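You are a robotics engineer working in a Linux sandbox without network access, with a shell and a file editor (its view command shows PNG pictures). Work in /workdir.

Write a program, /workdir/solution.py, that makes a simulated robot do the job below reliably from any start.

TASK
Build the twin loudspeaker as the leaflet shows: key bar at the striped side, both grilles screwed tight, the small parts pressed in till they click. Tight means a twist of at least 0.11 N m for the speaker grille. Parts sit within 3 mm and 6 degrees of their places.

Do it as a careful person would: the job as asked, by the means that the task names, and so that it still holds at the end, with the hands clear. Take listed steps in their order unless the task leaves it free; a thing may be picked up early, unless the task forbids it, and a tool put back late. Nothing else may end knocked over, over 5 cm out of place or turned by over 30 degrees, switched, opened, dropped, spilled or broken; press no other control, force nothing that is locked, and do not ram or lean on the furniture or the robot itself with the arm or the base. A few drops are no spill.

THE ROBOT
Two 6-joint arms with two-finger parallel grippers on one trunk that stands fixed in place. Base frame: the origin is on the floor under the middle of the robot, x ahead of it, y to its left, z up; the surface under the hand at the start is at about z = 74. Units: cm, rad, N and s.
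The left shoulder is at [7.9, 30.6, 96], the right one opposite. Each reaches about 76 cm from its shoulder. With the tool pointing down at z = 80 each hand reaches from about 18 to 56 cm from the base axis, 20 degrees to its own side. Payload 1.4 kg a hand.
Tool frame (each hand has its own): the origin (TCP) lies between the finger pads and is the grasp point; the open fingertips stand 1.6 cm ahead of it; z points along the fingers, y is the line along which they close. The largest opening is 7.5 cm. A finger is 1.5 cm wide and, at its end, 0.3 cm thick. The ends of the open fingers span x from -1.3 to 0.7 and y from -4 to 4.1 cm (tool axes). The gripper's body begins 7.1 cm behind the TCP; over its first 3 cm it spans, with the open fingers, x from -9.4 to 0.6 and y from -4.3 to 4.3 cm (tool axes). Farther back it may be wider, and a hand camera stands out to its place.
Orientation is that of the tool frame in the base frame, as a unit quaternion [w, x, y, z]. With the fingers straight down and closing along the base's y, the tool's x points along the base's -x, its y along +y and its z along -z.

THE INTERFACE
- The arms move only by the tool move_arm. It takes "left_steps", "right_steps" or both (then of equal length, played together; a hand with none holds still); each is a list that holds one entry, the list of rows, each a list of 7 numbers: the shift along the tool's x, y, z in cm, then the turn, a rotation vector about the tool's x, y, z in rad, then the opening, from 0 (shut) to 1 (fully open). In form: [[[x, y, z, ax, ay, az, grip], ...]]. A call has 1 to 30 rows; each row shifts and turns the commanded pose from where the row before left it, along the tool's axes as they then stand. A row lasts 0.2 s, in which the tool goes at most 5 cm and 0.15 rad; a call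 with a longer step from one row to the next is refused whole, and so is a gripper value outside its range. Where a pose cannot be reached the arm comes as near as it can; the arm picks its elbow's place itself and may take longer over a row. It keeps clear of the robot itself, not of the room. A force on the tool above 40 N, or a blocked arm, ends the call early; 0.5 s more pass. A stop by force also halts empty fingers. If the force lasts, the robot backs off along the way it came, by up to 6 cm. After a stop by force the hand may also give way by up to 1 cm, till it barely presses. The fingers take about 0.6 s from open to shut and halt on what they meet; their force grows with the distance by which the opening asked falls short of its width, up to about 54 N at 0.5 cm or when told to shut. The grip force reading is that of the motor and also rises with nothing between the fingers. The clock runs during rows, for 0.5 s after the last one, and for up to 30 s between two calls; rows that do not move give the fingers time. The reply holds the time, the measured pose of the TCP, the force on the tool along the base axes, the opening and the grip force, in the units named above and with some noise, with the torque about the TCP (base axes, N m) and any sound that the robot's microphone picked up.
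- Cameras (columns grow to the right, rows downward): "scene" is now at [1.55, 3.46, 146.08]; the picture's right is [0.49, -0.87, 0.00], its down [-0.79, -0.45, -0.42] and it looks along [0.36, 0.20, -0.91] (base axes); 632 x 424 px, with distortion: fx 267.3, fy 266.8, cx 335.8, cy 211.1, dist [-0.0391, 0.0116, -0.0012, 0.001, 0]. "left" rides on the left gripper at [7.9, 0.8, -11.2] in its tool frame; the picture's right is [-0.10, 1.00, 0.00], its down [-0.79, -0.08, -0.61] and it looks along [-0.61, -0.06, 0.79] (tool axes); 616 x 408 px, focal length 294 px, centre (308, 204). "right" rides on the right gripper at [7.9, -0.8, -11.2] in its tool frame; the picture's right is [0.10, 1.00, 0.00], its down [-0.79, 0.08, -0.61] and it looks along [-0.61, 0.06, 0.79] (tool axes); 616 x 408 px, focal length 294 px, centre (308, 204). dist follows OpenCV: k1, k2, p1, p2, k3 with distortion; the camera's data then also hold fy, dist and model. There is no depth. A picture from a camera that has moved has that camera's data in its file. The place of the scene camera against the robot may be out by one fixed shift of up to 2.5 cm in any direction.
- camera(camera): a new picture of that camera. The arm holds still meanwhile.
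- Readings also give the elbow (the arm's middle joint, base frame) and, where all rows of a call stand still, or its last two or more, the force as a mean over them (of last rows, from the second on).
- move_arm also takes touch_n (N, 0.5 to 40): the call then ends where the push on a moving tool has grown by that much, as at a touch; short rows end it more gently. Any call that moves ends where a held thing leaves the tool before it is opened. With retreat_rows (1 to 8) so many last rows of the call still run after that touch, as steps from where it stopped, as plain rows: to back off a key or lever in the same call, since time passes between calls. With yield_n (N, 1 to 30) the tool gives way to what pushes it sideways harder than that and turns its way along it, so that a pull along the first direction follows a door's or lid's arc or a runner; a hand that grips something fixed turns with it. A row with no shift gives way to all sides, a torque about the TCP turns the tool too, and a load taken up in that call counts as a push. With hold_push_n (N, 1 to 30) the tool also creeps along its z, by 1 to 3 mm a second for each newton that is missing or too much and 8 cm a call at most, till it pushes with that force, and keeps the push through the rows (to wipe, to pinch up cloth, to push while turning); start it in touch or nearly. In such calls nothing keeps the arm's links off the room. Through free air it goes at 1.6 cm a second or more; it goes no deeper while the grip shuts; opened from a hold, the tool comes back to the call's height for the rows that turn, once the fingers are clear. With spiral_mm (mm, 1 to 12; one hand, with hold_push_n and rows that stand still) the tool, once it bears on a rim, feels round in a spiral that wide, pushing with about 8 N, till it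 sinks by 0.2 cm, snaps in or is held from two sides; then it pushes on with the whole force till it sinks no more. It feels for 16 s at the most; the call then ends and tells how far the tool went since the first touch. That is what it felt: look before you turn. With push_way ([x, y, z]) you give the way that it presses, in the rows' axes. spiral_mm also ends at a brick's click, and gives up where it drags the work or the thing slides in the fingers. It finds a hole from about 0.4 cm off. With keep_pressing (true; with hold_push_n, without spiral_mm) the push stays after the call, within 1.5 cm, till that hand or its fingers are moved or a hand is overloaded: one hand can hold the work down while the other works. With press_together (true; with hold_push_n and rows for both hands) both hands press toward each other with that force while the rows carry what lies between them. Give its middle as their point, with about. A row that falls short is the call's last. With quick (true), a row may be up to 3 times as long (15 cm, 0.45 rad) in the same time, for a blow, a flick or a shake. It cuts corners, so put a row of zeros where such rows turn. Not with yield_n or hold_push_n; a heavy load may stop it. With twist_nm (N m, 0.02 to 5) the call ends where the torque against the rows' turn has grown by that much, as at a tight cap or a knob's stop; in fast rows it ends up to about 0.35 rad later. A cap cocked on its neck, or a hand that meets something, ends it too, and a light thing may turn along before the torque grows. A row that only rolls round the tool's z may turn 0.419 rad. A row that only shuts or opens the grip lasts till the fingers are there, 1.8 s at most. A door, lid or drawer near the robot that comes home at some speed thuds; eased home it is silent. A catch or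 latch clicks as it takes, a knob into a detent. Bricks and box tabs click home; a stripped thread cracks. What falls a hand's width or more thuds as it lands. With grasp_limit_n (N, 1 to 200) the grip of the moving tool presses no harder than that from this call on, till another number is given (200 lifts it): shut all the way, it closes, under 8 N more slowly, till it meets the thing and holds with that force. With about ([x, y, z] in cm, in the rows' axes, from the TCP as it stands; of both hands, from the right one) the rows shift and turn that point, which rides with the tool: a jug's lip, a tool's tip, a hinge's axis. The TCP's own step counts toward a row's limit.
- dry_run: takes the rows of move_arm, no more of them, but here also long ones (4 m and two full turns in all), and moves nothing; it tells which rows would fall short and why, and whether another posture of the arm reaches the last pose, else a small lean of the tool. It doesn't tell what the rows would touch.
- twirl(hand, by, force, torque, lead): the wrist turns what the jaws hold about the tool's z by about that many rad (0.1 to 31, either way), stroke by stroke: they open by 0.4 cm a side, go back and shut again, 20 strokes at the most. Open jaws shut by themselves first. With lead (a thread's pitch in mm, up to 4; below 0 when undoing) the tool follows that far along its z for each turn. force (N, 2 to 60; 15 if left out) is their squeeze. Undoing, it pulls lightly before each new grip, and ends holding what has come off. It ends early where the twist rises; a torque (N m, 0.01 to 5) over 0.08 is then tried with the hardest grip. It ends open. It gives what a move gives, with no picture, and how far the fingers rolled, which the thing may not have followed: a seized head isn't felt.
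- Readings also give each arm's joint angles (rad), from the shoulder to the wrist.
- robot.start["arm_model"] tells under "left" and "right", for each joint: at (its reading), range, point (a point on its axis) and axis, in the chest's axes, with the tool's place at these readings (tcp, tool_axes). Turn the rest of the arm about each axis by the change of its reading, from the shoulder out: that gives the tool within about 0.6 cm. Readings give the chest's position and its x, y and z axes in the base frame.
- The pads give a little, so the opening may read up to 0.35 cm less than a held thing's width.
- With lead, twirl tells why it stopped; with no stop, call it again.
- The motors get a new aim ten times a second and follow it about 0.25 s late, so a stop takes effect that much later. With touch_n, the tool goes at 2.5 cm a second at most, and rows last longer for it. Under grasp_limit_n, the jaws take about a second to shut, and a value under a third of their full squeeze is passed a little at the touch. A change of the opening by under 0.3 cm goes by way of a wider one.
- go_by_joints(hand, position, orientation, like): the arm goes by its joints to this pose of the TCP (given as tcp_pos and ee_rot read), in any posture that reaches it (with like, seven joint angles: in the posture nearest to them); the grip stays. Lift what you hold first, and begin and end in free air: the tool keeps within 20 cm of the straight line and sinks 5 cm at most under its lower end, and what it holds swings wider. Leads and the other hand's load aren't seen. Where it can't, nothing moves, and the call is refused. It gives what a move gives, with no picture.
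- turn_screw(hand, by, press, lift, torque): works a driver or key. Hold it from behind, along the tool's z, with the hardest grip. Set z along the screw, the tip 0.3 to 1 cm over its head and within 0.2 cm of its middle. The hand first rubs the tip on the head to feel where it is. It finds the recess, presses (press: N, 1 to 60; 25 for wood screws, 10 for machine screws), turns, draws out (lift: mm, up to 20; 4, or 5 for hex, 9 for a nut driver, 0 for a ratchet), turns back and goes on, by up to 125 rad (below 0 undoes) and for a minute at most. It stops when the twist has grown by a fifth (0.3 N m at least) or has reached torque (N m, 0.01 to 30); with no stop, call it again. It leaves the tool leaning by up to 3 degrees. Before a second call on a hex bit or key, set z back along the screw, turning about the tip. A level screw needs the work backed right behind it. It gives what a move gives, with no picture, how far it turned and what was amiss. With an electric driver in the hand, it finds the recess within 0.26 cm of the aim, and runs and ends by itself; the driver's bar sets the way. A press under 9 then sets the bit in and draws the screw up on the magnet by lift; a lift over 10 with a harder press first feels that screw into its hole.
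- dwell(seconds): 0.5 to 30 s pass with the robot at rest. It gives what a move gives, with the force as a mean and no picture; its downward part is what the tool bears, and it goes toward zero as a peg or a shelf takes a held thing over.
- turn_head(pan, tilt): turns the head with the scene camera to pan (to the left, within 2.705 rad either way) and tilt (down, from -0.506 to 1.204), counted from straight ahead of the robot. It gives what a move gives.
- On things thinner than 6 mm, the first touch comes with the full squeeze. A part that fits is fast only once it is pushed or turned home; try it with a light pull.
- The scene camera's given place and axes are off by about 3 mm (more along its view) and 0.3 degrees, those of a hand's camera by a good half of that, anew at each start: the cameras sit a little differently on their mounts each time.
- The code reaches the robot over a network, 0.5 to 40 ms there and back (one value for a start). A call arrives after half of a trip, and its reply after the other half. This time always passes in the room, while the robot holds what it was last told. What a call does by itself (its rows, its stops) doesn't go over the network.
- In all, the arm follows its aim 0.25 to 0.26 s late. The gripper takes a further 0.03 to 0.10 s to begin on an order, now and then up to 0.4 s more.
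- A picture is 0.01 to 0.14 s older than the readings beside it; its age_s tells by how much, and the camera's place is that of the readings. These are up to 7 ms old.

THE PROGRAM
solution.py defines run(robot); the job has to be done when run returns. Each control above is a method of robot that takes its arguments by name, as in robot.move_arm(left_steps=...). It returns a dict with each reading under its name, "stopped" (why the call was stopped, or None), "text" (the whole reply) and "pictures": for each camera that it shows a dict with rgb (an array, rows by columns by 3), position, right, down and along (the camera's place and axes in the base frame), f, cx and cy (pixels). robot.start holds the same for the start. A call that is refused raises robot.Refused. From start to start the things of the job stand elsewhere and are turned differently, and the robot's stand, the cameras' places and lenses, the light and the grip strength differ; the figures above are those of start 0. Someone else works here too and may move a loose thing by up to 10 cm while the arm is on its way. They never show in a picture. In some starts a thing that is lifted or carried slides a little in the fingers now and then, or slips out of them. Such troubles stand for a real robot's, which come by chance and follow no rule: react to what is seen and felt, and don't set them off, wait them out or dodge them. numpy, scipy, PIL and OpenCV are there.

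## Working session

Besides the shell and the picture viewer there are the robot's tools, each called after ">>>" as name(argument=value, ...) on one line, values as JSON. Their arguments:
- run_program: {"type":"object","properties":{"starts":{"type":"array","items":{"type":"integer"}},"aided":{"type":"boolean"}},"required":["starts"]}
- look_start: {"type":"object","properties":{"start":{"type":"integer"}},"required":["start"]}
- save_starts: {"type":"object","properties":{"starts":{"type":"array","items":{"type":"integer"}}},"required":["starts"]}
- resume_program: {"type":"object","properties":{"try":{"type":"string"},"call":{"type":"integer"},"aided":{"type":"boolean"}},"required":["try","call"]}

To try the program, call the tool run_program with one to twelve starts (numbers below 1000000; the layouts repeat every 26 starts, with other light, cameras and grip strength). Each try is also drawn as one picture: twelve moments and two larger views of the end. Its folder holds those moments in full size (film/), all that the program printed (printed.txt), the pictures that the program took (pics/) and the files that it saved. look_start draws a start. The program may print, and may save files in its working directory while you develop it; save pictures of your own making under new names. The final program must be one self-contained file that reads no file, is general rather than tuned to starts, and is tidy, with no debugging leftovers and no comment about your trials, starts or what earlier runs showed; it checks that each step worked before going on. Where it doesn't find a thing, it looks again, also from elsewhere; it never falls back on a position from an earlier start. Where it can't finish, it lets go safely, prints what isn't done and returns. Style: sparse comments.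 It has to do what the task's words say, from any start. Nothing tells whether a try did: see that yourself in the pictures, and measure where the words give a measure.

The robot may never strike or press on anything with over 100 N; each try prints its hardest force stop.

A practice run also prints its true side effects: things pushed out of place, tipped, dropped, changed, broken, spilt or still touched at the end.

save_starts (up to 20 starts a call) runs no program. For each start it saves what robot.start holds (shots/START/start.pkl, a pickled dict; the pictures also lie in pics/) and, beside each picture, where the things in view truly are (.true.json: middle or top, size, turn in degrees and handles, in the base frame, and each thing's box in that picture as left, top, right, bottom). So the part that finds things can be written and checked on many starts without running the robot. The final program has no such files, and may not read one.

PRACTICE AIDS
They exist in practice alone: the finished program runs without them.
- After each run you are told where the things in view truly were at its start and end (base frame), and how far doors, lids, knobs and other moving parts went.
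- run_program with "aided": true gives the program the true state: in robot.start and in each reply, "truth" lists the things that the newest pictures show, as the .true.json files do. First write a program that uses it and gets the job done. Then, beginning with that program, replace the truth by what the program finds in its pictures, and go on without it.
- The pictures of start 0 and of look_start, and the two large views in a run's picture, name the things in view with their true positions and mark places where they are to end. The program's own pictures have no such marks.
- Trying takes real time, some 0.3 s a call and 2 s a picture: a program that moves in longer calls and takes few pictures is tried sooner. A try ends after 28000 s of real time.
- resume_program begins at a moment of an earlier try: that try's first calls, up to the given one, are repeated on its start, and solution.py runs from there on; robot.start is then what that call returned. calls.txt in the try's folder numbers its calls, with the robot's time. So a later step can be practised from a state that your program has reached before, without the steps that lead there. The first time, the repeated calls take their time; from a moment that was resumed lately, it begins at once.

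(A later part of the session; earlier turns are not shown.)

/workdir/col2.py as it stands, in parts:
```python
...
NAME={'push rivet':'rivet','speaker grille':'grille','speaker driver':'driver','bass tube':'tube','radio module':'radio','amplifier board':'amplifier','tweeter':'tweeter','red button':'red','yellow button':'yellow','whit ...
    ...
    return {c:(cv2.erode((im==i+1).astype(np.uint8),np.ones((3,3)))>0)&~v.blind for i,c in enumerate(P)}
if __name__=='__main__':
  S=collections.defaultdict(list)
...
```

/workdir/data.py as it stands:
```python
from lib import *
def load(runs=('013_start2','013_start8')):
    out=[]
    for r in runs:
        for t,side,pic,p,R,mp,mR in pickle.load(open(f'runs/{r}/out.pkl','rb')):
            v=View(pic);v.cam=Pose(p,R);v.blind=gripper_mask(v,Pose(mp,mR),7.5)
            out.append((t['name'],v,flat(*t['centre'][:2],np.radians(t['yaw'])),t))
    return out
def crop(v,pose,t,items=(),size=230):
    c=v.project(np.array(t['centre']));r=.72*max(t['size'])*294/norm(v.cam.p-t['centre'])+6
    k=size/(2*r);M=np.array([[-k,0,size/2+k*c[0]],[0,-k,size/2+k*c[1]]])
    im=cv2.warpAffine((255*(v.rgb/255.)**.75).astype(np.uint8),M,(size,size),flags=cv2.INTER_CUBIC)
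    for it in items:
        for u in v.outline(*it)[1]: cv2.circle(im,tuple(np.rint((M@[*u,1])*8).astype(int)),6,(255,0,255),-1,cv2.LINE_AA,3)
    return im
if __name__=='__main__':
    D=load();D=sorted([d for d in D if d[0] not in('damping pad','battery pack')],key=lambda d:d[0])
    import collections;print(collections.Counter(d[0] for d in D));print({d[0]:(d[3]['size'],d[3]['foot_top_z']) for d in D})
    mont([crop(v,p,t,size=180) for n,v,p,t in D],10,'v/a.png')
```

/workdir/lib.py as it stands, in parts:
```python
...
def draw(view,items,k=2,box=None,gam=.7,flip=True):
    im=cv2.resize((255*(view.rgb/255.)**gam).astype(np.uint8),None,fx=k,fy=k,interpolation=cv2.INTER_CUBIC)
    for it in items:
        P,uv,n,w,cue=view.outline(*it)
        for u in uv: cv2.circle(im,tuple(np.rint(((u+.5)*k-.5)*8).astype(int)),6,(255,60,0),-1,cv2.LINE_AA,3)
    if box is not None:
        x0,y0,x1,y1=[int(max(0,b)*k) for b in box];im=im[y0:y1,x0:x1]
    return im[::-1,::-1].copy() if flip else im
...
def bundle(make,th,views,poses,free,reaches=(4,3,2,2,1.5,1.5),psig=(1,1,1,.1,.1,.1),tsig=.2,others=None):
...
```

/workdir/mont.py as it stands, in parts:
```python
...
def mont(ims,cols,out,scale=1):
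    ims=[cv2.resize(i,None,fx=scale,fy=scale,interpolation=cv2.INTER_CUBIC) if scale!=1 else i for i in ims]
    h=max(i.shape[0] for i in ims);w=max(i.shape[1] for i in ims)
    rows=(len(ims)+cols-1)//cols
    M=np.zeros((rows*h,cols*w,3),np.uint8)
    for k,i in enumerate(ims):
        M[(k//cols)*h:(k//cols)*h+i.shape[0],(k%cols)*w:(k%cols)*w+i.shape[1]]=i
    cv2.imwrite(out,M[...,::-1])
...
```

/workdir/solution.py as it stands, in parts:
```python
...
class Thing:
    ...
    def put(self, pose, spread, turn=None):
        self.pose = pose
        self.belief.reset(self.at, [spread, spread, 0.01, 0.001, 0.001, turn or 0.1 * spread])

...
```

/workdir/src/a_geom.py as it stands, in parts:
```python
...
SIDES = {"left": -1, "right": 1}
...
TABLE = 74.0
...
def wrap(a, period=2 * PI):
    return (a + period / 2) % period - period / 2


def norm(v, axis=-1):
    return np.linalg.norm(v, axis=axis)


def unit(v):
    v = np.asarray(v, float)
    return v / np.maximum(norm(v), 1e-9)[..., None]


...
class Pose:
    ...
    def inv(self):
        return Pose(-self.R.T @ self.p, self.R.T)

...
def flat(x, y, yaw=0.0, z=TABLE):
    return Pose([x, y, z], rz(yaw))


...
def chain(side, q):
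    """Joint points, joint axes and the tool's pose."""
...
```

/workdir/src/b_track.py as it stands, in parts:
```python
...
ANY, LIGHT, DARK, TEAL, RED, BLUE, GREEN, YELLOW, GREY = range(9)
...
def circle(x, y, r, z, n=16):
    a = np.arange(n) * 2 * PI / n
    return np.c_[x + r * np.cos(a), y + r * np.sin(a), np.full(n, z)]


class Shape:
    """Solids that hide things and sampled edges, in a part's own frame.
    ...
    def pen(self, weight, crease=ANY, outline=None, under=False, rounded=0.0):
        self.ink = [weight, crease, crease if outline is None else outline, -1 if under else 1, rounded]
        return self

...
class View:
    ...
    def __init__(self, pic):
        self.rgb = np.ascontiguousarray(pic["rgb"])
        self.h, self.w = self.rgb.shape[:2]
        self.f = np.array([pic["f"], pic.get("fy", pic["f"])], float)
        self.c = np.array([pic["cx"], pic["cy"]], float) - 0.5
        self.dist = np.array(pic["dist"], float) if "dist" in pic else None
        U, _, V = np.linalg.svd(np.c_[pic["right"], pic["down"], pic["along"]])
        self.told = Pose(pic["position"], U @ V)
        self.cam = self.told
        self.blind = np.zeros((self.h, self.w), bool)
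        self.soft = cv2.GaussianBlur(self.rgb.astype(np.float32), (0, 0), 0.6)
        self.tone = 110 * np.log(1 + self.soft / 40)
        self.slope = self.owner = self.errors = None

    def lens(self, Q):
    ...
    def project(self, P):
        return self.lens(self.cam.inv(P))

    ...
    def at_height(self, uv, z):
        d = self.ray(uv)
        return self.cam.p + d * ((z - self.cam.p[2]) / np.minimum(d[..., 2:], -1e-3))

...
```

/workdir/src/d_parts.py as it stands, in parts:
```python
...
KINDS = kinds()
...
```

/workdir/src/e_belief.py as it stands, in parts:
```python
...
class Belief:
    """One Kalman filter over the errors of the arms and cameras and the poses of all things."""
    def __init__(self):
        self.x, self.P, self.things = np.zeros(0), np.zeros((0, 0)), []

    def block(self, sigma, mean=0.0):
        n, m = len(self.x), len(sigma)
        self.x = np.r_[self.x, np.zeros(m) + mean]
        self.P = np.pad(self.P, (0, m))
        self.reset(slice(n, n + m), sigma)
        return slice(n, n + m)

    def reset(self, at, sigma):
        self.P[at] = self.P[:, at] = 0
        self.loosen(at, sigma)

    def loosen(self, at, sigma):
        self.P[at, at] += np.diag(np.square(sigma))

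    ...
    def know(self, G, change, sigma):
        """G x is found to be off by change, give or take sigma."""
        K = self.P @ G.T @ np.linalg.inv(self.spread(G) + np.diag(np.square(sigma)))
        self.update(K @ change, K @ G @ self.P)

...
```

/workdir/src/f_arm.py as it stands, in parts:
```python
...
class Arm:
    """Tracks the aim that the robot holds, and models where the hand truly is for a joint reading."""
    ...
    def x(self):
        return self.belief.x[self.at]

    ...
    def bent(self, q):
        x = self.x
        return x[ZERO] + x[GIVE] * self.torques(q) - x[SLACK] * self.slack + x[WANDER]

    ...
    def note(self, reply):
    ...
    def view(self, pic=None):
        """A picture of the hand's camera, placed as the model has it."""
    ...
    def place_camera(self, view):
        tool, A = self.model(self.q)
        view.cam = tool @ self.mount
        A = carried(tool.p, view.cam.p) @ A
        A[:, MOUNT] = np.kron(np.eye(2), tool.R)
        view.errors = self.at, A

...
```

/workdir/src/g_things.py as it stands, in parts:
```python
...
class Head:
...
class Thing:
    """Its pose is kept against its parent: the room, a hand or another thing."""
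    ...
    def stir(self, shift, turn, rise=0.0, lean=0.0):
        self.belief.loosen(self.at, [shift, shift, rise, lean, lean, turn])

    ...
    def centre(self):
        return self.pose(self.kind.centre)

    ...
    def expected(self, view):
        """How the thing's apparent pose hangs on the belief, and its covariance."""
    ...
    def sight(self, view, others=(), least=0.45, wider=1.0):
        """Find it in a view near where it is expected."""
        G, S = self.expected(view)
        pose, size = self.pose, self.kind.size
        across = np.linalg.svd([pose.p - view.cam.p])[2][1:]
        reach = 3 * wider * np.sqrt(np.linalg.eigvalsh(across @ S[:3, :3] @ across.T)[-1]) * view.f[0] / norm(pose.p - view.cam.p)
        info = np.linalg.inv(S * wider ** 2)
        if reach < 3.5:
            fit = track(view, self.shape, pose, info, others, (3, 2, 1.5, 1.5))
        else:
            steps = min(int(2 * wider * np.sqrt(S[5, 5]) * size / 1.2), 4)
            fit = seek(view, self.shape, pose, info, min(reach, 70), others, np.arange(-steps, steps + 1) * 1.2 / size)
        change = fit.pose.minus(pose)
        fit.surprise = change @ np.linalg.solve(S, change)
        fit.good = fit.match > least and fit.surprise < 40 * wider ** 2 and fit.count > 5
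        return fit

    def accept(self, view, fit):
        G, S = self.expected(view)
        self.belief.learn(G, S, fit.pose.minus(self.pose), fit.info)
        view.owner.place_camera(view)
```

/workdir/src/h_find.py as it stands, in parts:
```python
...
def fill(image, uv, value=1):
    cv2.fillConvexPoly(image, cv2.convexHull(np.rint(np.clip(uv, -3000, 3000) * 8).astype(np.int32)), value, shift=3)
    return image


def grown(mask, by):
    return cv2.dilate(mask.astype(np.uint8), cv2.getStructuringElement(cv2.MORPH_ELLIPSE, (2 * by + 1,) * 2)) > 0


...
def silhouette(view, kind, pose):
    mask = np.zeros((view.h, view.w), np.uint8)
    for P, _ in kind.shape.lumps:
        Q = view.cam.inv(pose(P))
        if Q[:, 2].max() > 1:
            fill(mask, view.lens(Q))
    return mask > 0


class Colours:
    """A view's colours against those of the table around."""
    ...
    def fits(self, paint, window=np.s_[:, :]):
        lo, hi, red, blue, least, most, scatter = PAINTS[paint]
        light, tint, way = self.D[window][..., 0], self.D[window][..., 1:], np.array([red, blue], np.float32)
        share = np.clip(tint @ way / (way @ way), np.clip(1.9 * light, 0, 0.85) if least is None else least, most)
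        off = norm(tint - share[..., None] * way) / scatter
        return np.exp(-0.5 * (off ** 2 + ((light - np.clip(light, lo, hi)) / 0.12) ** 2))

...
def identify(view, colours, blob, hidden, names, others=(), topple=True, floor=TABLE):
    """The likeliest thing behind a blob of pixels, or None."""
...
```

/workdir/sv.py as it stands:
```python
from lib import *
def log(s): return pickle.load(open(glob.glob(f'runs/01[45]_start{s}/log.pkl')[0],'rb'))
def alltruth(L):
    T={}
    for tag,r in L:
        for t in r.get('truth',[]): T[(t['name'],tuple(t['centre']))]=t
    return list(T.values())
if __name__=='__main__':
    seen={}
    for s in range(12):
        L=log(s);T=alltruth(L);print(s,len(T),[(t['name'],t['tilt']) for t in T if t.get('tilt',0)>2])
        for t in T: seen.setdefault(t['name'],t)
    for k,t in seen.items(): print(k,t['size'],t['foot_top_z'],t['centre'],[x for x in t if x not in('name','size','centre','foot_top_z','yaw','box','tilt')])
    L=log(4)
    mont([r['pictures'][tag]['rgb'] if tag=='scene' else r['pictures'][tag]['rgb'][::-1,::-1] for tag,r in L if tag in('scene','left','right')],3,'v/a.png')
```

View /workdir/v/a.png

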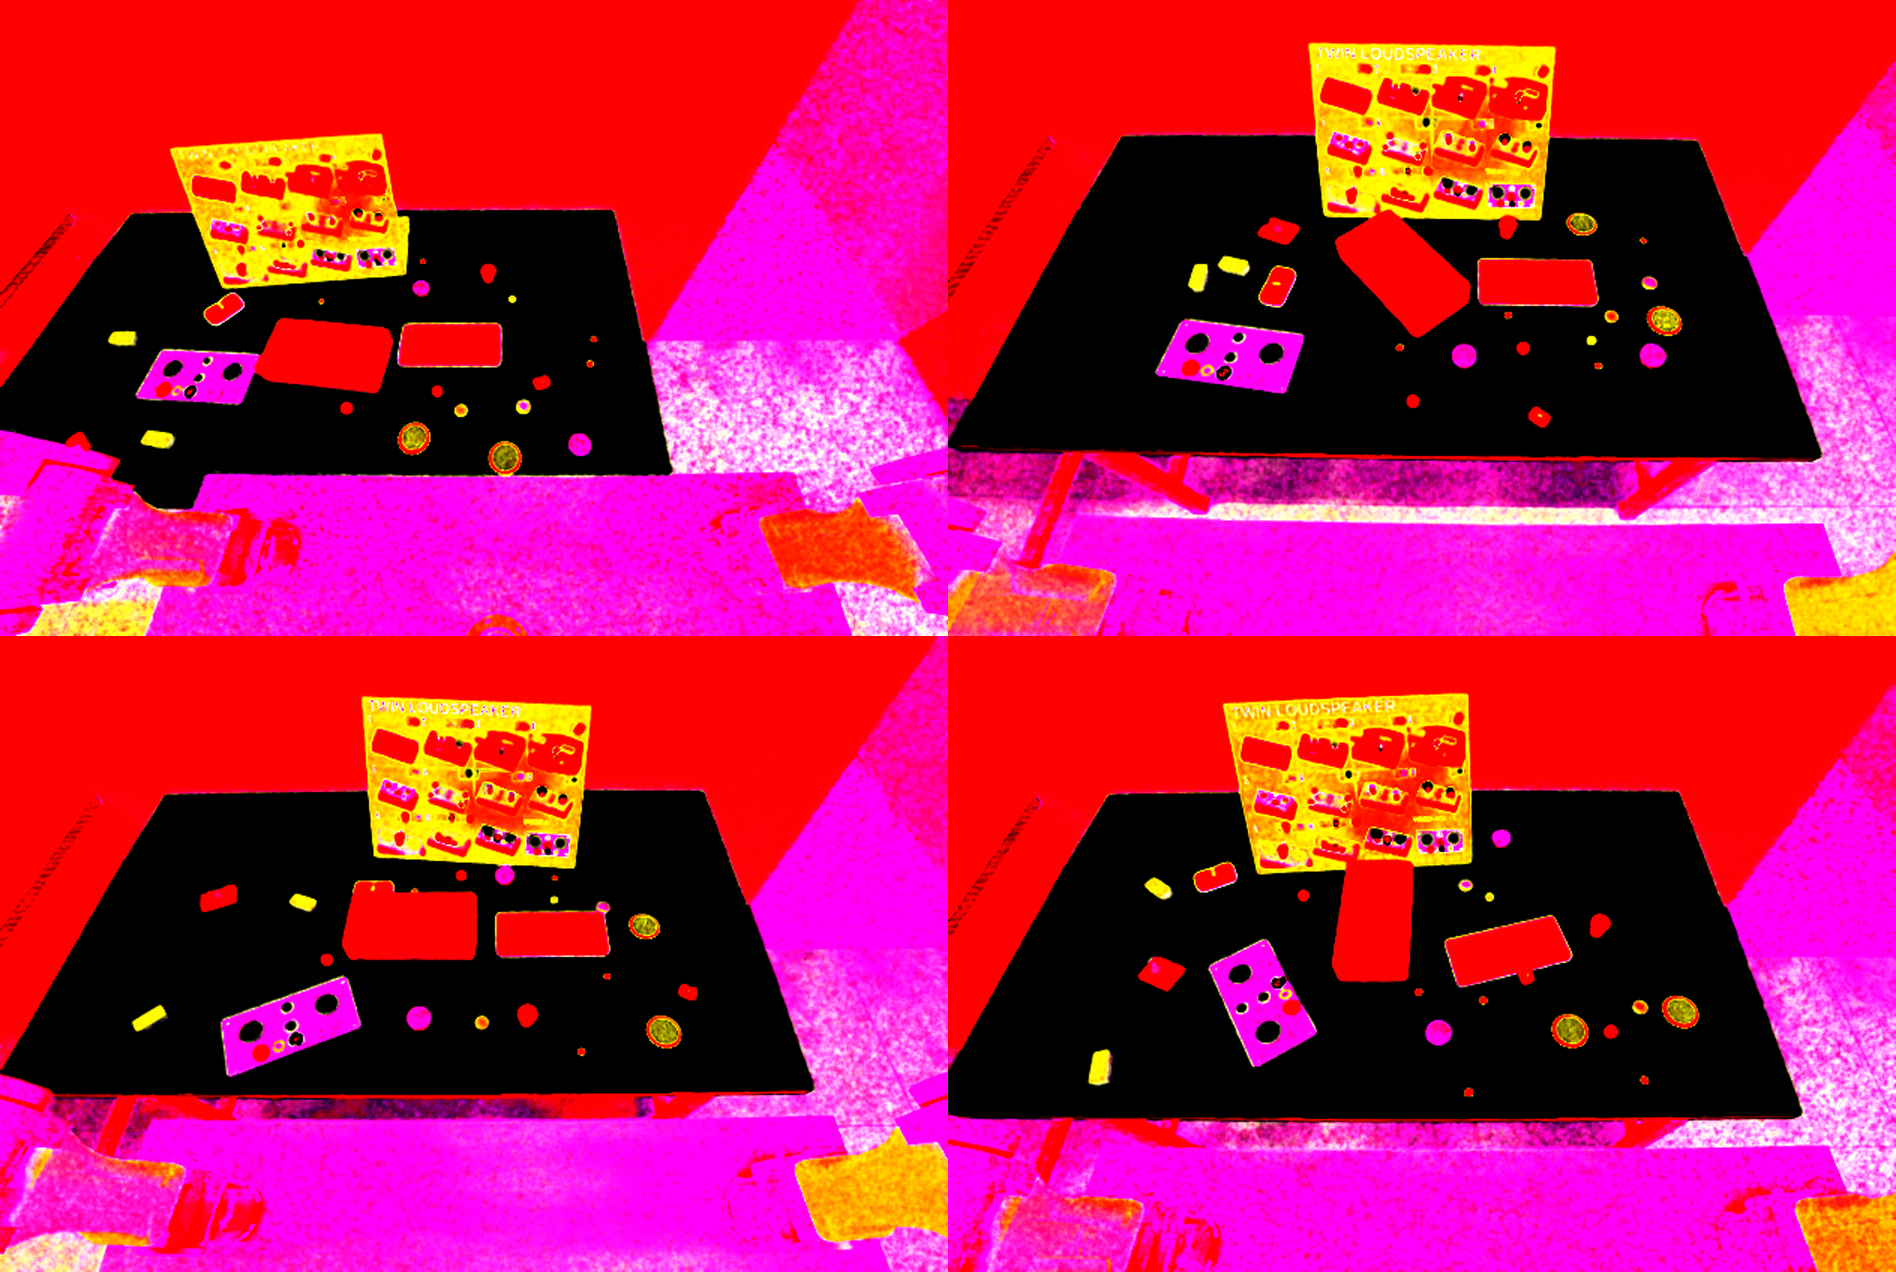

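```bash
cd /workdir; cat > src/i_sight.py <<'EOF'


# ---------------------------------------------------------------- looking

LARGE = ("case", "rack", "baffle", "leaflet")
SMALL = [name for name in KINDS if name not in LARGE]


class Trouble(Exception):
    pass


def blobs(mask, least):
    n, labels, stats, _ = cv2.connectedComponentsWithStats(mask.astype(np.uint8))
    return [labels == i for i in 1 + np.argsort(-stats[1:, 4]) if stats[i, 4] >= least]


def hull_of(mask):
    return cv2.convexHull(cv2.findNonZero(mask.astype(np.uint8)))[:, 0]


class Sight:
    """Keeps the list of things up to date from pictures."""

    def __init__(self, robot):
        self.robot, self.belief = robot, Belief()
        self.arms = [Arm(robot, side, self.belief) for side in SIDES]
        self.head = Head(robot, self.belief)
        self.things, self.table = self.belief.things, None

    def named(self, name):
        return [t for t in self.things if t.name == name]

    def add(self, name, pose, spread):
        return Thing(self.belief, name, pose, spread)

    def forget(self, thing):
        self.things.remove(thing)
        self.belief.release(thing.at)

    def inland(self, P):
        """How far points lie inside the table's edge."""
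        way = unit(np.roll(self.table, -1, 0) - self.table)
        off = np.asarray(P)[..., None, :2] - self.table
        return (way[:, 0] * off[..., 1] - way[:, 1] * off[..., 0]).min(-1)

    def covers(self, view, centre, radius, but=None):
        """The things that may hide what stands at centre."""
        ray, out = centre - view.cam.p, []
        for t in self.things:
            pose = t.pose
            d = pose(t.kind.centre) - view.cam.p
            along = np.clip(d @ ray / (ray @ ray), 0, 1)
            if t is not but and norm(d - along * ray) < t.kind.radius + radius:
                near = but is not None and (t is but.parent or t.parent is but or t.parent is but.parent is not None)
                out.append((t.shape, pose, (-0.012 if t.kind.size > 10 else 0.03) if near else 0.12))
        return out

    def observe(self, view, thing, least=0.45, wider=1.0):
        fit = thing.sight(view, self.covers(view, thing.centre, thing.kind.radius, thing), least, wider)
        if fit.good:
            thing.accept(view, fit)
        return fit

    def mask_robot(self, view):
        mask = fill(np.zeros((view.h, view.w), np.uint8), view.project(circle(0, 0, 1, 0)[:1] * 0 + BEAM)) \
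            if view.owner is self.head else np.zeros((view.h, view.w), np.uint8)
        for arm in self.arms:
            if arm is not view.owner:
                joints, _, tool = chain(arm.side, arm.q + arm.bent(arm.q))
                bones = [joints[0], joints[2], joints[3], joints[4], tool([-3, 0, -7]), tool([5, 0, -10]), tool.p]
                for a, b in zip(bones, bones[1:]):
                    Q = view.cam.inv(np.array([p + 6 * d for p in (a, b) for d in np.r_[np.eye(3), -np.eye(3)]]))
                    if Q[:, 2].min() > 3:
                        fill(mask, view.lens(Q))
        view.blind = view.blind | (mask > 0)

    def on_table(self, view):
        uv = np.dstack(np.meshgrid(np.arange(0, view.w, 4) + 1.5, np.arange(0, view.h, 4) + 1.5))
        P = view.at_height(uv, TABLE)
        inside = self.inland(P) if self.table is not None else 1 - np.abs((P[..., :2] - [47, 0]) / [17, 35]).max(-1)
        return (cv2.resize(inside.astype(np.float32), None, fx=4, fy=4)[:view.h, :view.w] > 0) & ~view.blind

    def colours(self, view):
        if view.colours is None:
            self.mask_robot(view)
            view.colours = Colours(view, self.on_table(view))
        return view.colours

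    def find_table(self, view):
        bare = cv2.morphologyEx((self.colours(view).fore < 0.3).astype(np.uint8), cv2.MORPH_OPEN, np.ones((5, 5)))
        top = blobs(bare, 5000)
        if not top:
            raise Trouble("the table isn't in sight")
        P = view.at_height(hull_of(top[0]), TABLE)[:, :2].astype(np.float32)
        self.table = cv2.convexHull(cv2.boxPoints(cv2.minAreaRect(P)))[:, 0].astype(float)

    def find_leaflet(self, view):
        colours = self.colours(view)
        paper = blobs(cv2.morphologyEx((colours.fits("white") * (colours.D[..., 0] > 0.2) * ~view.blind > 0.2).astype(np.uint8),
                                       cv2.MORPH_CLOSE, np.ones((3, 3))), 1500)
        for blob in paper:
            P = view.at_height(hull_of(blob), TABLE)[:, :2]
            foot = P[np.argsort(P[:, 0])][0]
            legs = [(b - a) * np.sign(b[1] - a[1]) for a, b in zip(P, np.roll(P, 1, 0)) if max(a[0], b[0]) < foot[0] + 20]
            if self.inland(foot) > 0 and legs:
                way = unit(max(legs, key=lambda d: d[1]))
                base = flat(0, 0, np.arctan2(-way[0], way[1]))
                Q = P @ base.R[:2, :2]
                front = Q[Q[:, 0] < Q[:, 0].min() + 2]
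                pose = base @ Pose([Q[:, 0].min(), (front[:, 1].min() + front[:, 1].max()) / 2, 0])
                return self.note_down(view, "leaflet", pose, 0.7)

    def note_down(self, view, name, pose, spread):
        """A new thing, tied to the camera that saw it."""
        thing = self.add(name, pose, 3.0)
        if pose.tilt < 0.01:
            thing.local = flat(*pose.p[:2], pose.yaw, pose.p[2] if pose.p[2] > TABLE + 0.35 else TABLE)
        G, S = thing.expected(view)
        self.belief.know(G[:3], (pose.p - thing.local.p), np.full(3, spread))
        view.owner.place_camera(view)
        return thing

    def find_large(self, view):
        colours, area = self.colours(view), self.on_table(view)
        for name, paint in (("case", "teal"), ("rack", "navy"), ("baffle", "slate")):
            hidden = view.blind | self.taken(view, [t for t in self.things if t.name in LARGE and t.name != "leaflet"], 0)
            mask = (colours.fits(paint) > 0.3) & area & ~hidden & ~self.taken(view, self.named("leaflet") * (name != "case"), 0)
            found = [identify(view, colours, blob, hidden, [name], topple=False) for blob in blobs(mask, 400)[:2]]
            best = max(filter(None, found), key=lambda g: g.value, default=None)
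            if best and best.share > 0.3 and not self.named(name):
                self.note_down(view, name, best.pose, 0.25).stir(0, 0.02)

    def taken(self, view, things, margin):
        mask = np.zeros((view.h, view.w), bool)
        for t in things:
            mask |= silhouette(view, t.kind, t.pose)
        return grown(mask, margin) if margin else mask

    def find_small(self, view, known, within, topple=True):
        """Guesses for whatever shows on the table besides the known things."""
        colours = self.colours(view)
        hidden = view.blind | self.taken(view, known, 2)
        rest, out = (colours.fore > 0.5) & grown(self.on_table(view), 1) & ~hidden, []
        todo = blobs(rest, 3)
        while todo:
            blob = todo.pop(0)
            v, u = np.nonzero(blob)
            spot = view.at_height([u.mean(), v.mean()], TABLE + 1)
            area = len(u) * (view.cam.inv(spot)[2] / view.f[0]) ** 2
            if norm(spot - view.cam.p) > within or not 0.3 < area < 120 or self.inland(spot) < 0.7:
                continue
            others = [c for c in self.covers(view, spot, 3) if any(c[0] is t.shape and norm(c[1].p - t.pose.p) < 1e-6 for t in known)]
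            guess = identify(view, colours, blob, hidden, SMALL, others, topple)
            if guess and guess.share > 0.15:
                out.append(guess)
                hidden = hidden | grown(silhouette(view, KINDS[guess.name], guess.pose), 2)
                todo += [b for b in blobs(blob & ~hidden, 3) if b.sum() < len(u)]
        return out
EOF
python - <<'EOF'
s=open('/workdir/src/i_sight.py').read()
s=s.replace('''        mask = fill(np.zeros((view.h, view.w), np.uint8), view.project(circle(0, 0, 1, 0)[:1] * 0 + BEAM)) \\
            if view.owner is self.head else np.zeros((view.h, view.w), np.uint8)
''','''        mask = np.zeros((view.h, view.w), np.uint8)
        if view.owner is self.head:
            fill(mask, view.project(np.array([(x, y, 96) for x in (2, 14.3) for y in (-37, 37)])))
''')
open('/workdir/src/i_sight.py','w').write(s)
s=open('/workdir/src/b_track.py').read()
s=s.replace("self.slope = self.owner = self.errors = None","self.slope = self.owner = self.errors = self.colours = None")
open('/workdir/src/b_track.py','w').write(s)
s=open('/workdir/src/e_belief.py').read()
s=s.replace('''        self.x, self.P, self.things = np.zeros(0), np.zeros((0, 0)), []

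    def block(self, sigma, mean=0.0):
        n, m = len(self.x), len(sigma)
        self.x = np.r_[self.x, np.zeros(m) + mean]
        self.P = np.pad(self.P, (0, m))
        self.reset(slice(n, n + m), sigma)
        return slice(n, n + m)
''','''        self.x, self.P, self.things, self.spare = np.zeros(0), np.zeros((0, 0)), [], []

    def block(self, sigma):
        n, m = len(self.x), len(sigma)
        if not self.spare:
            self.x, self.P = np.pad(self.x, (0, m)), np.pad(self.P, (0, m))
        at = self.spare.pop() if self.spare else slice(n, n + m)
        self.reset(at, sigma)
        return at

    def release(self, at):
        self.spare.append(at)
''')
open('/workdir/src/e_belief.py','w').write(s)
EOF
cat > f2.py <<'EOF'
from sv import *
from col2 import NAME
class Fake:
    def __init__(s,L): s.start=L[0][1]
def scene(s,k=2):
    L=log(s);W=Sight(Fake(L));r=[r for tag,r in L if tag=='scene'][k]
    for a in W.arms: a.note(r)
    v=W.head.view(r['pictures']['scene']);W.find_table(v);W.find_leaflet(v);W.find_large(v)
    G=W.find_small(v,W.things,200,False)
    return L,W,v,G
def outl(im,v,name,pose,k):
    m=silhouette(v,KINDS[name],pose);m=cv2.resize(m.astype(np.uint8),None,fx=k,fy=k,interpolation=cv2.INTER_NEAREST)
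    cv2.drawContours(im,cv2.findContours(m,0,1)[0],-1,(255,0,255),1);u=v.project(pose.p)*k
    cv2.putText(im,name[:4],(int(u[0])+4,int(u[1])+12),0,.4,(255,255,0),1)
if __name__=='__main__':
  ims=[]
  for s in map(int,sys.argv[1:]):
    t0=time.time();L,W,v,G=scene(s);T=alltruth(L);out=[]
    for t in T:
        c=[(norm(p.p[:2]-t['centre'][:2]),n,p) for n,p in [(g.name,g.pose) for g in G]+[(g.name,g.pose) for g in W.things]]
        d,n,p=min(c,key=lambda c:c[0]);per=KINDS[n].period
        if d>2.6 or n!=NAME[t['name']] or per and abs(wrap(p.yaw-np.radians(t['yaw']),per))>.2: out.append((NAME[t['name']],n,round(d,1),per and round(np.degrees(wrap(p.yaw-np.radians(t['yaw']),per)))))
    import collections;cn=collections.Counter([g.name for g in G]+[t.name for t in W.things])
    print(s,'%.1fs'%(time.time()-t0),{k:cn[k]-K.count for k,K in KINDS.items() if cn[k]!=K.count},out,W.table.min(0),W.table.max(0))
    im=cv2.resize(v.rgb,None,fx=2,fy=2,interpolation=cv2.INTER_CUBIC)
    for g in G+W.things: outl(im,v,g.name,g.pose,2)
    ims.append(im[40:680,150:1100])
  mont(ims[:4],2,'v/a.png')
EOF
python f2.py 0 3 5 9 1 2 4 6 7 8 10 11
```

```text
Traceback (most recent call last):
  File "/workdir/f2.py", line 18, in <module>
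    t0=time.time();L,W,v,G=scene(s);T=alltruth(L);out=[]
                           ~~~~~^^^
  File "/workdir/f2.py", line 7, in scene
    for a in W.arms: a.note(r)
                     ~~~~~~^^^
  File "/workdir/src/f_arm.py", line 73, in note
    q = np.delete(reply[self.side + "_joint angles"], 2)
                  ~~~~~^^^^^^^^^^^^^^^^^^^^^^^^^^^^^
KeyError: 'left_joint angles'
```

View /workdir/v/a.png

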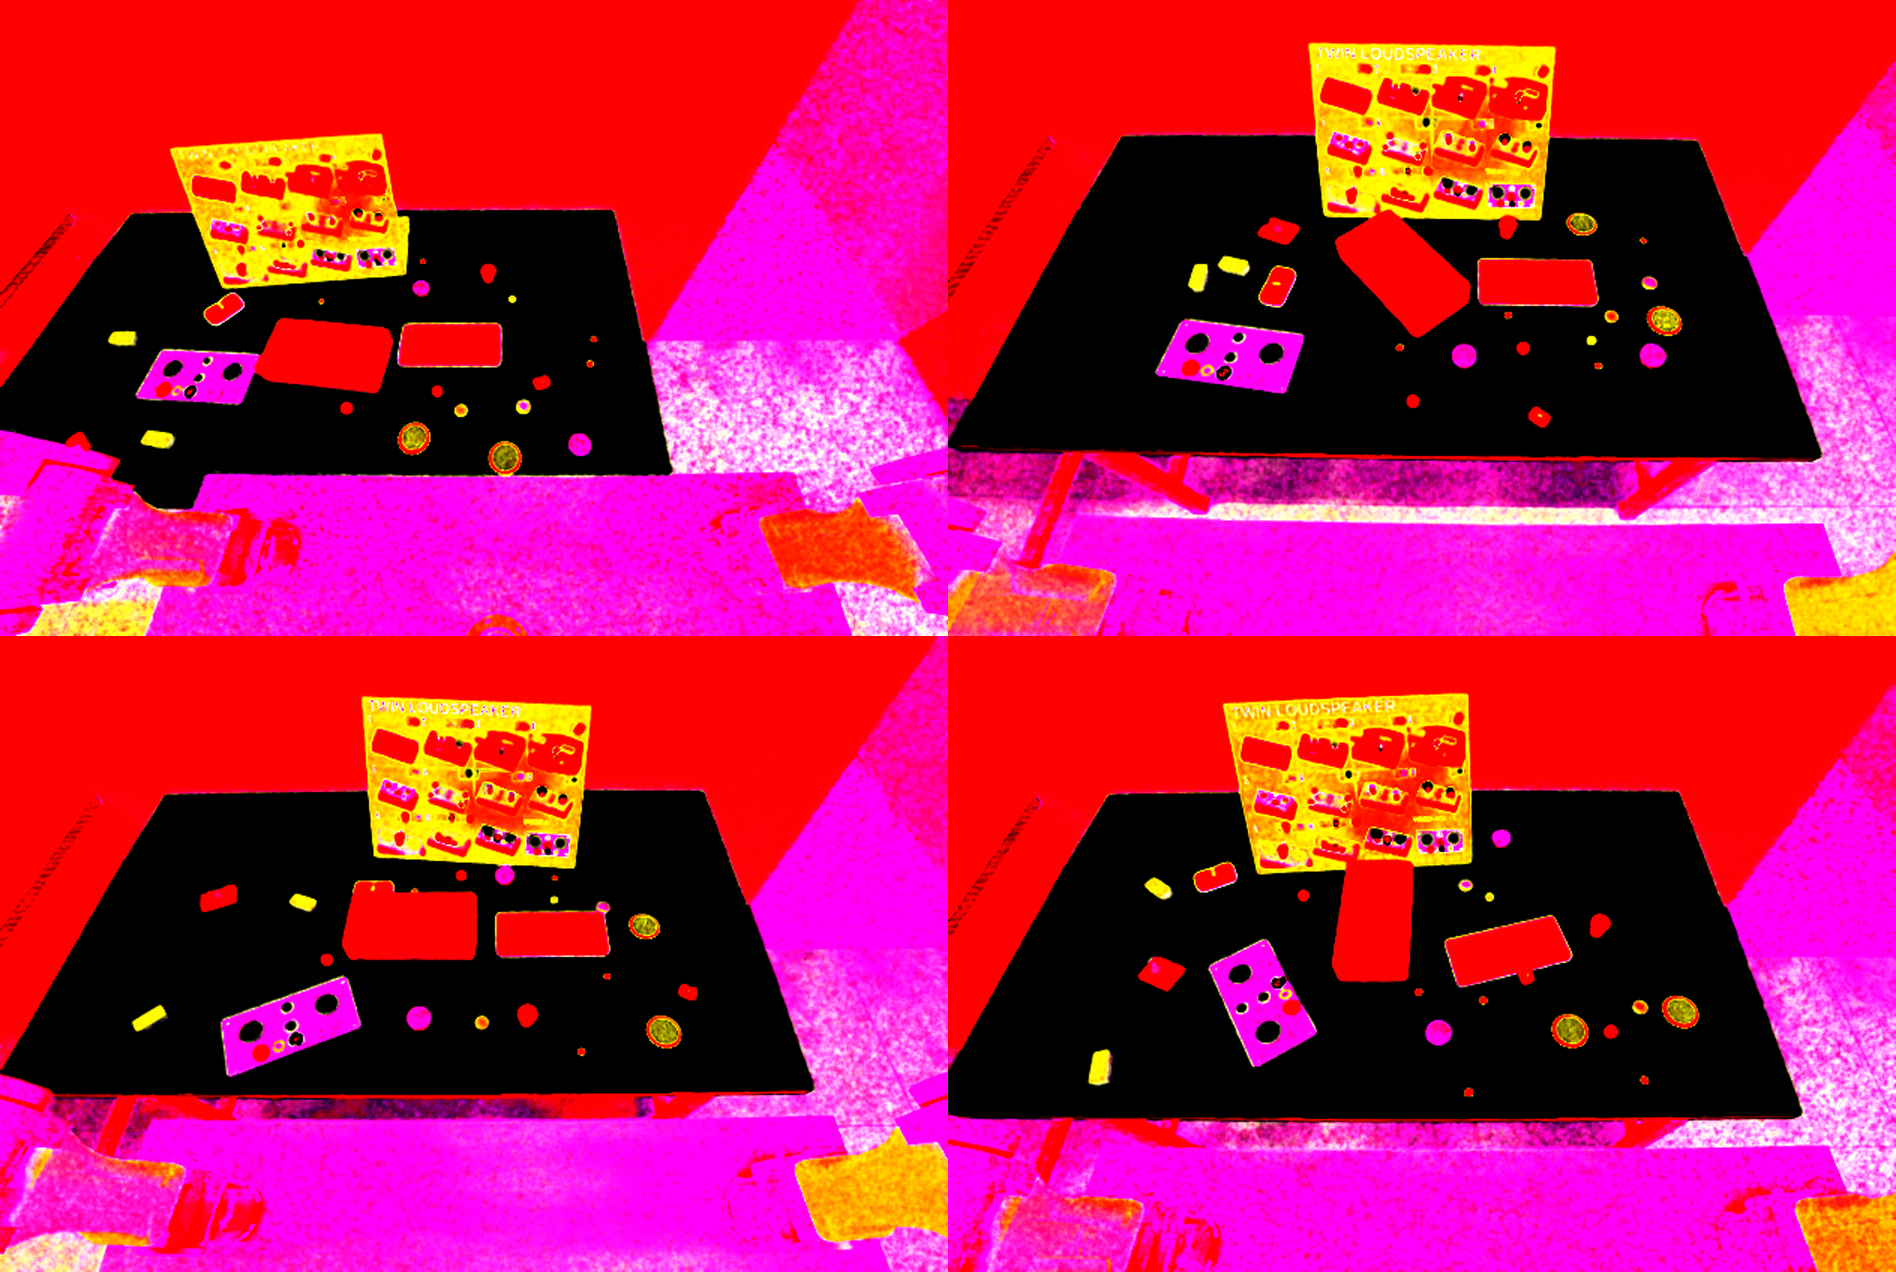

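```bash
cd /workdir; python - <<'EOF'
s=open('src/i_sight.py').read()
s=s.replace('''        G, S = thing.expected(view)
        self.belief.know(G[:3], (pose.p - thing.local.p), np.full(3, spread))
''','''        across = np.linalg.svd([pose.p - view.cam.p])[2][1:]
        self.belief.know(across @ thing.expected(view)[0][:3], across @ (pose.p - thing.local.p), [spread, spread])
''')
open('src/i_sight.py','w').write(s)
s=open('f2.py').read()
s=s.replace("for a in W.arms: a.note(r)","for a in W.arms: a.note(L[2][1])")
open('f2.py','w').write(s)
EOF
python f2.py 0 3 5 9 1 2 4 6 7 8 10 11 && echo ok
```

```text
0 2.0s {'amplifier': -1, 'driver': 1, 'tweeter': 1, 'white': 1} [('case', 'case', np.float64(1.2), 180), ('amplifier', 'pad', np.float64(16.1), -59)] [ 11.6  -29.82] [ 84.14 101.55]
3 2.5s {'driver': 4} [] [ 24.85 -55.7 ] [99.55 76.33]
5 2.1s {'driver': 1} [('battery', 'battery', np.float64(2.8), -1), ('amplifier', 'amplifier', np.float64(3.1), 0), ('pad', 'pad', np.float64(2.9), 1), ('red', 'red', np.float64(2.6), 0), ('pad', 'pad', np.float64(2.8), 1)] [ 23.49 -49.81] [97.52 83.57]
9 2.5s {'driver': 2} [] [ 21.2  -52.41] [94.12 79.51]
1 2.6s {'pad': 1, 'driver': 6} [] [ 28.24 -72.29] [100.93  59.21]
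2 2.9s {'driver': 4} [] [ 23.5  -61.91] [95.97 70.65]
4 2.4s {'pad': 1, 'driver': 1, 'tweeter': 1} [] [ 21.73 -50.71] [94.62 82.33]
6 3.5s {'driver': 6} [] [ 23.23 -66.08] [96.56 65.45]
7 3.6s {'radio': -1, 'driver': 2, 'red': 2} [('radio', 'red', np.float64(1.4), 0)] [ 21.95 -54.18] [93.87 76.32]
8 3.7s {'pad': 1, 'driver': 5, 'tweeter': 1} [] [ 24.09 -71.01] [97.12 60.59]
10 4.1s {'pad': 3, 'driver': 3, 'tweeter': 1} [('pad', 'tweeter', np.float64(0.9), 0)] [ 22.94 -60.16] [95.35 71.42]
11 3.5s {'driver': 6, 'tweeter': 1} [] [ 24.   -61.59] [96.61 70.39]
ok
```

View /workdir/v/a.png

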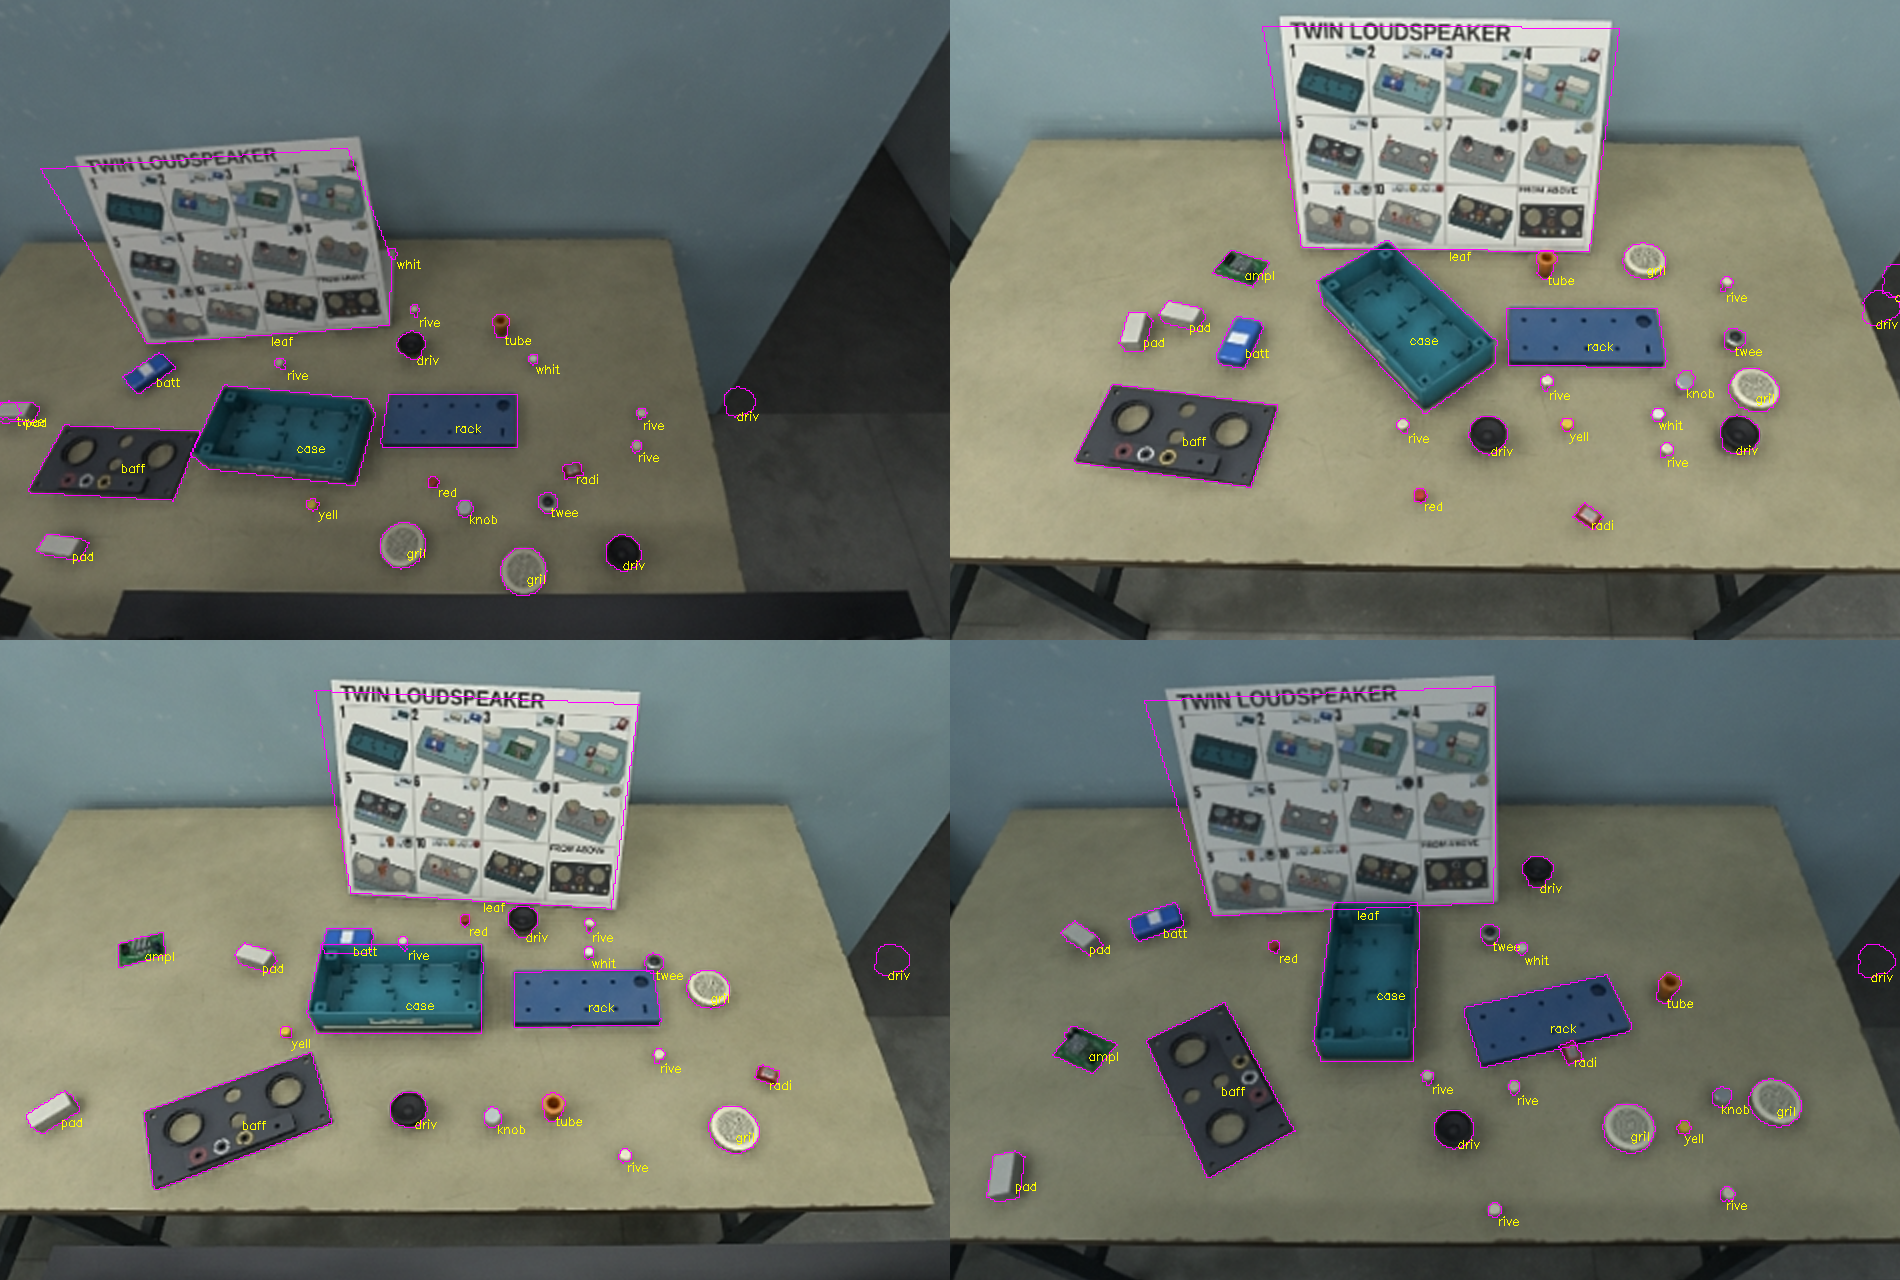

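```bash
cd /workdir; cat > f3.py <<'EOF'
from f2 import *
Vs=[];Ls=[];Rs=[]
for s in range(12):
    L=log(s);W=Sight(Fake(L));r=[r for tag,r in L if tag=='scene'][2]
    for a in W.arms: a.note(L[2][1])
    v=W.head.view(r['pictures']['scene']);W.find_table(v);W.find_leaflet(v);W.find_large(v)
    for t in alltruth(L):
        n=NAME[t['name']]
        if n in('case','baffle'):
            th=W.named(n)[0];th.put(flat(*t['centre'][:2],np.radians(t['yaw'])),.05);W.belief.loosen(W.head.at,[1,1,1,0,0,0]) if n=='case' else 0;f=W.observe(v,th);print(s,n,f,end=' ')
    for n in('leaflet','rack'): W.named(n)[0].stir(1,.02)
    W.observe(v,W.named('rack')[0],wider=2)
    print(W.belief.x[W.head.at][:3])
    Vs.append(v);Ls.append(W.named('leaflet')[0].pose);Rs.append(W.named('rack')[0].pose)
def lf(half,back,top): 
    S=Shape(.6).pen(1,ANY);n=0
    for a,b in(([0,half,.1],[0,-half,.1]),([back,-half,top],[back,half,top]),([0,-half,.1],[back,-half,top]),([back,half,top],[0,half,.1])):
        a,b=np.array(a),np.array(b);u=np.linspace(.03,.97,40)[:,None];S.pen(1,LIGHT).add(a+u*(b-a),np.tile(-unit(b-a),(40,1)))
    return S
for k in range(2):
  th,Ls=bundle(lf,dict(half=21,back=12.5,top=27.5) if k==0 else th,Vs,Ls,['half','back','top'],reaches=(10,8,6,4,3,2),psig=(2,2,.01,.001,.001,.05),tsig=3)
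th2,ps=bundle(rack_shape,dict(a=10.1,b=4.3,h=1.2),Vs,Rs,['a','b','h'],psig=(2,2,.01,.001,.001,.05),tsig=.3)
mont([draw(v,[(lf(**th),p)],k=1,flip=False) for v,p in zip(Vs[:6],Ls)],3,'v/a.png')
EOF
python f3.py
```

```text
0 case match 0.57 of 195 0 baffle match 0.56 of 313 [ 1.31 -0.71  0.18]
1 case match 0.68 of 203 1 baffle match 0.54 of 399 [-0.1   1.56  1.1 ]
2 case match 0.63 of 193 2 baffle match 0.54 of 369 [-0.18  0.92 -0.03]
3 case match 0.61 of 205 3 baffle match 0.57 of 384 [1.8  0.2  0.93]
4 case match 0.64 of 162 4 baffle match 0.58 of 296 [ 1.69 -0.49 -0.36]
5 case match 0.65 of 197 5 baffle match 0.59 of 387 [ 0.18 -1.15 -0.44]
6 case match 0.60 of 156 6 baffle match 0.55 of 298 [-1.03  0.6   0.35]
7 case match 0.69 of 205 7 baffle match 0.61 of 319 [ 1.2  -0.88  1.15]
8 case match 0.73 of 217 8 baffle match 0.55 of 430 [-0.43  0.46  0.28]
9 case match 0.56 of 197 9 baffle match 0.57 of 368 [1.69 1.97 0.19]
10 case match 0.55 of 169 10 baffle match 0.58 of 316 [-0.64  0.02  0.19]
11 case match 0.71 of 213 11 baffle match 0.60 of 407 [0.24 0.99 0.38]
match [0.44 0.34 0.4  0.35 0.46 0.4  0.38 0.39 0.33 0.39 0.38 0.48]
half=20.517(0.019), back=14.713(0.127), top=24.269(0.073)
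match [0.46 0.36 0.41 0.37 0.48 0.42 0.41 0.4  0.38 0.37 0.4  0.46]
half=20.571(0.018), back=15.098(0.128), top=23.777(0.074)
match [0.85 0.92 0.92 0.87 0.94 0.95 0.89 0.91 0.94 0.86 0.86 0.94]
a=10.053(0.012), b=4.373(0.009), h=1.136(0.023)
```

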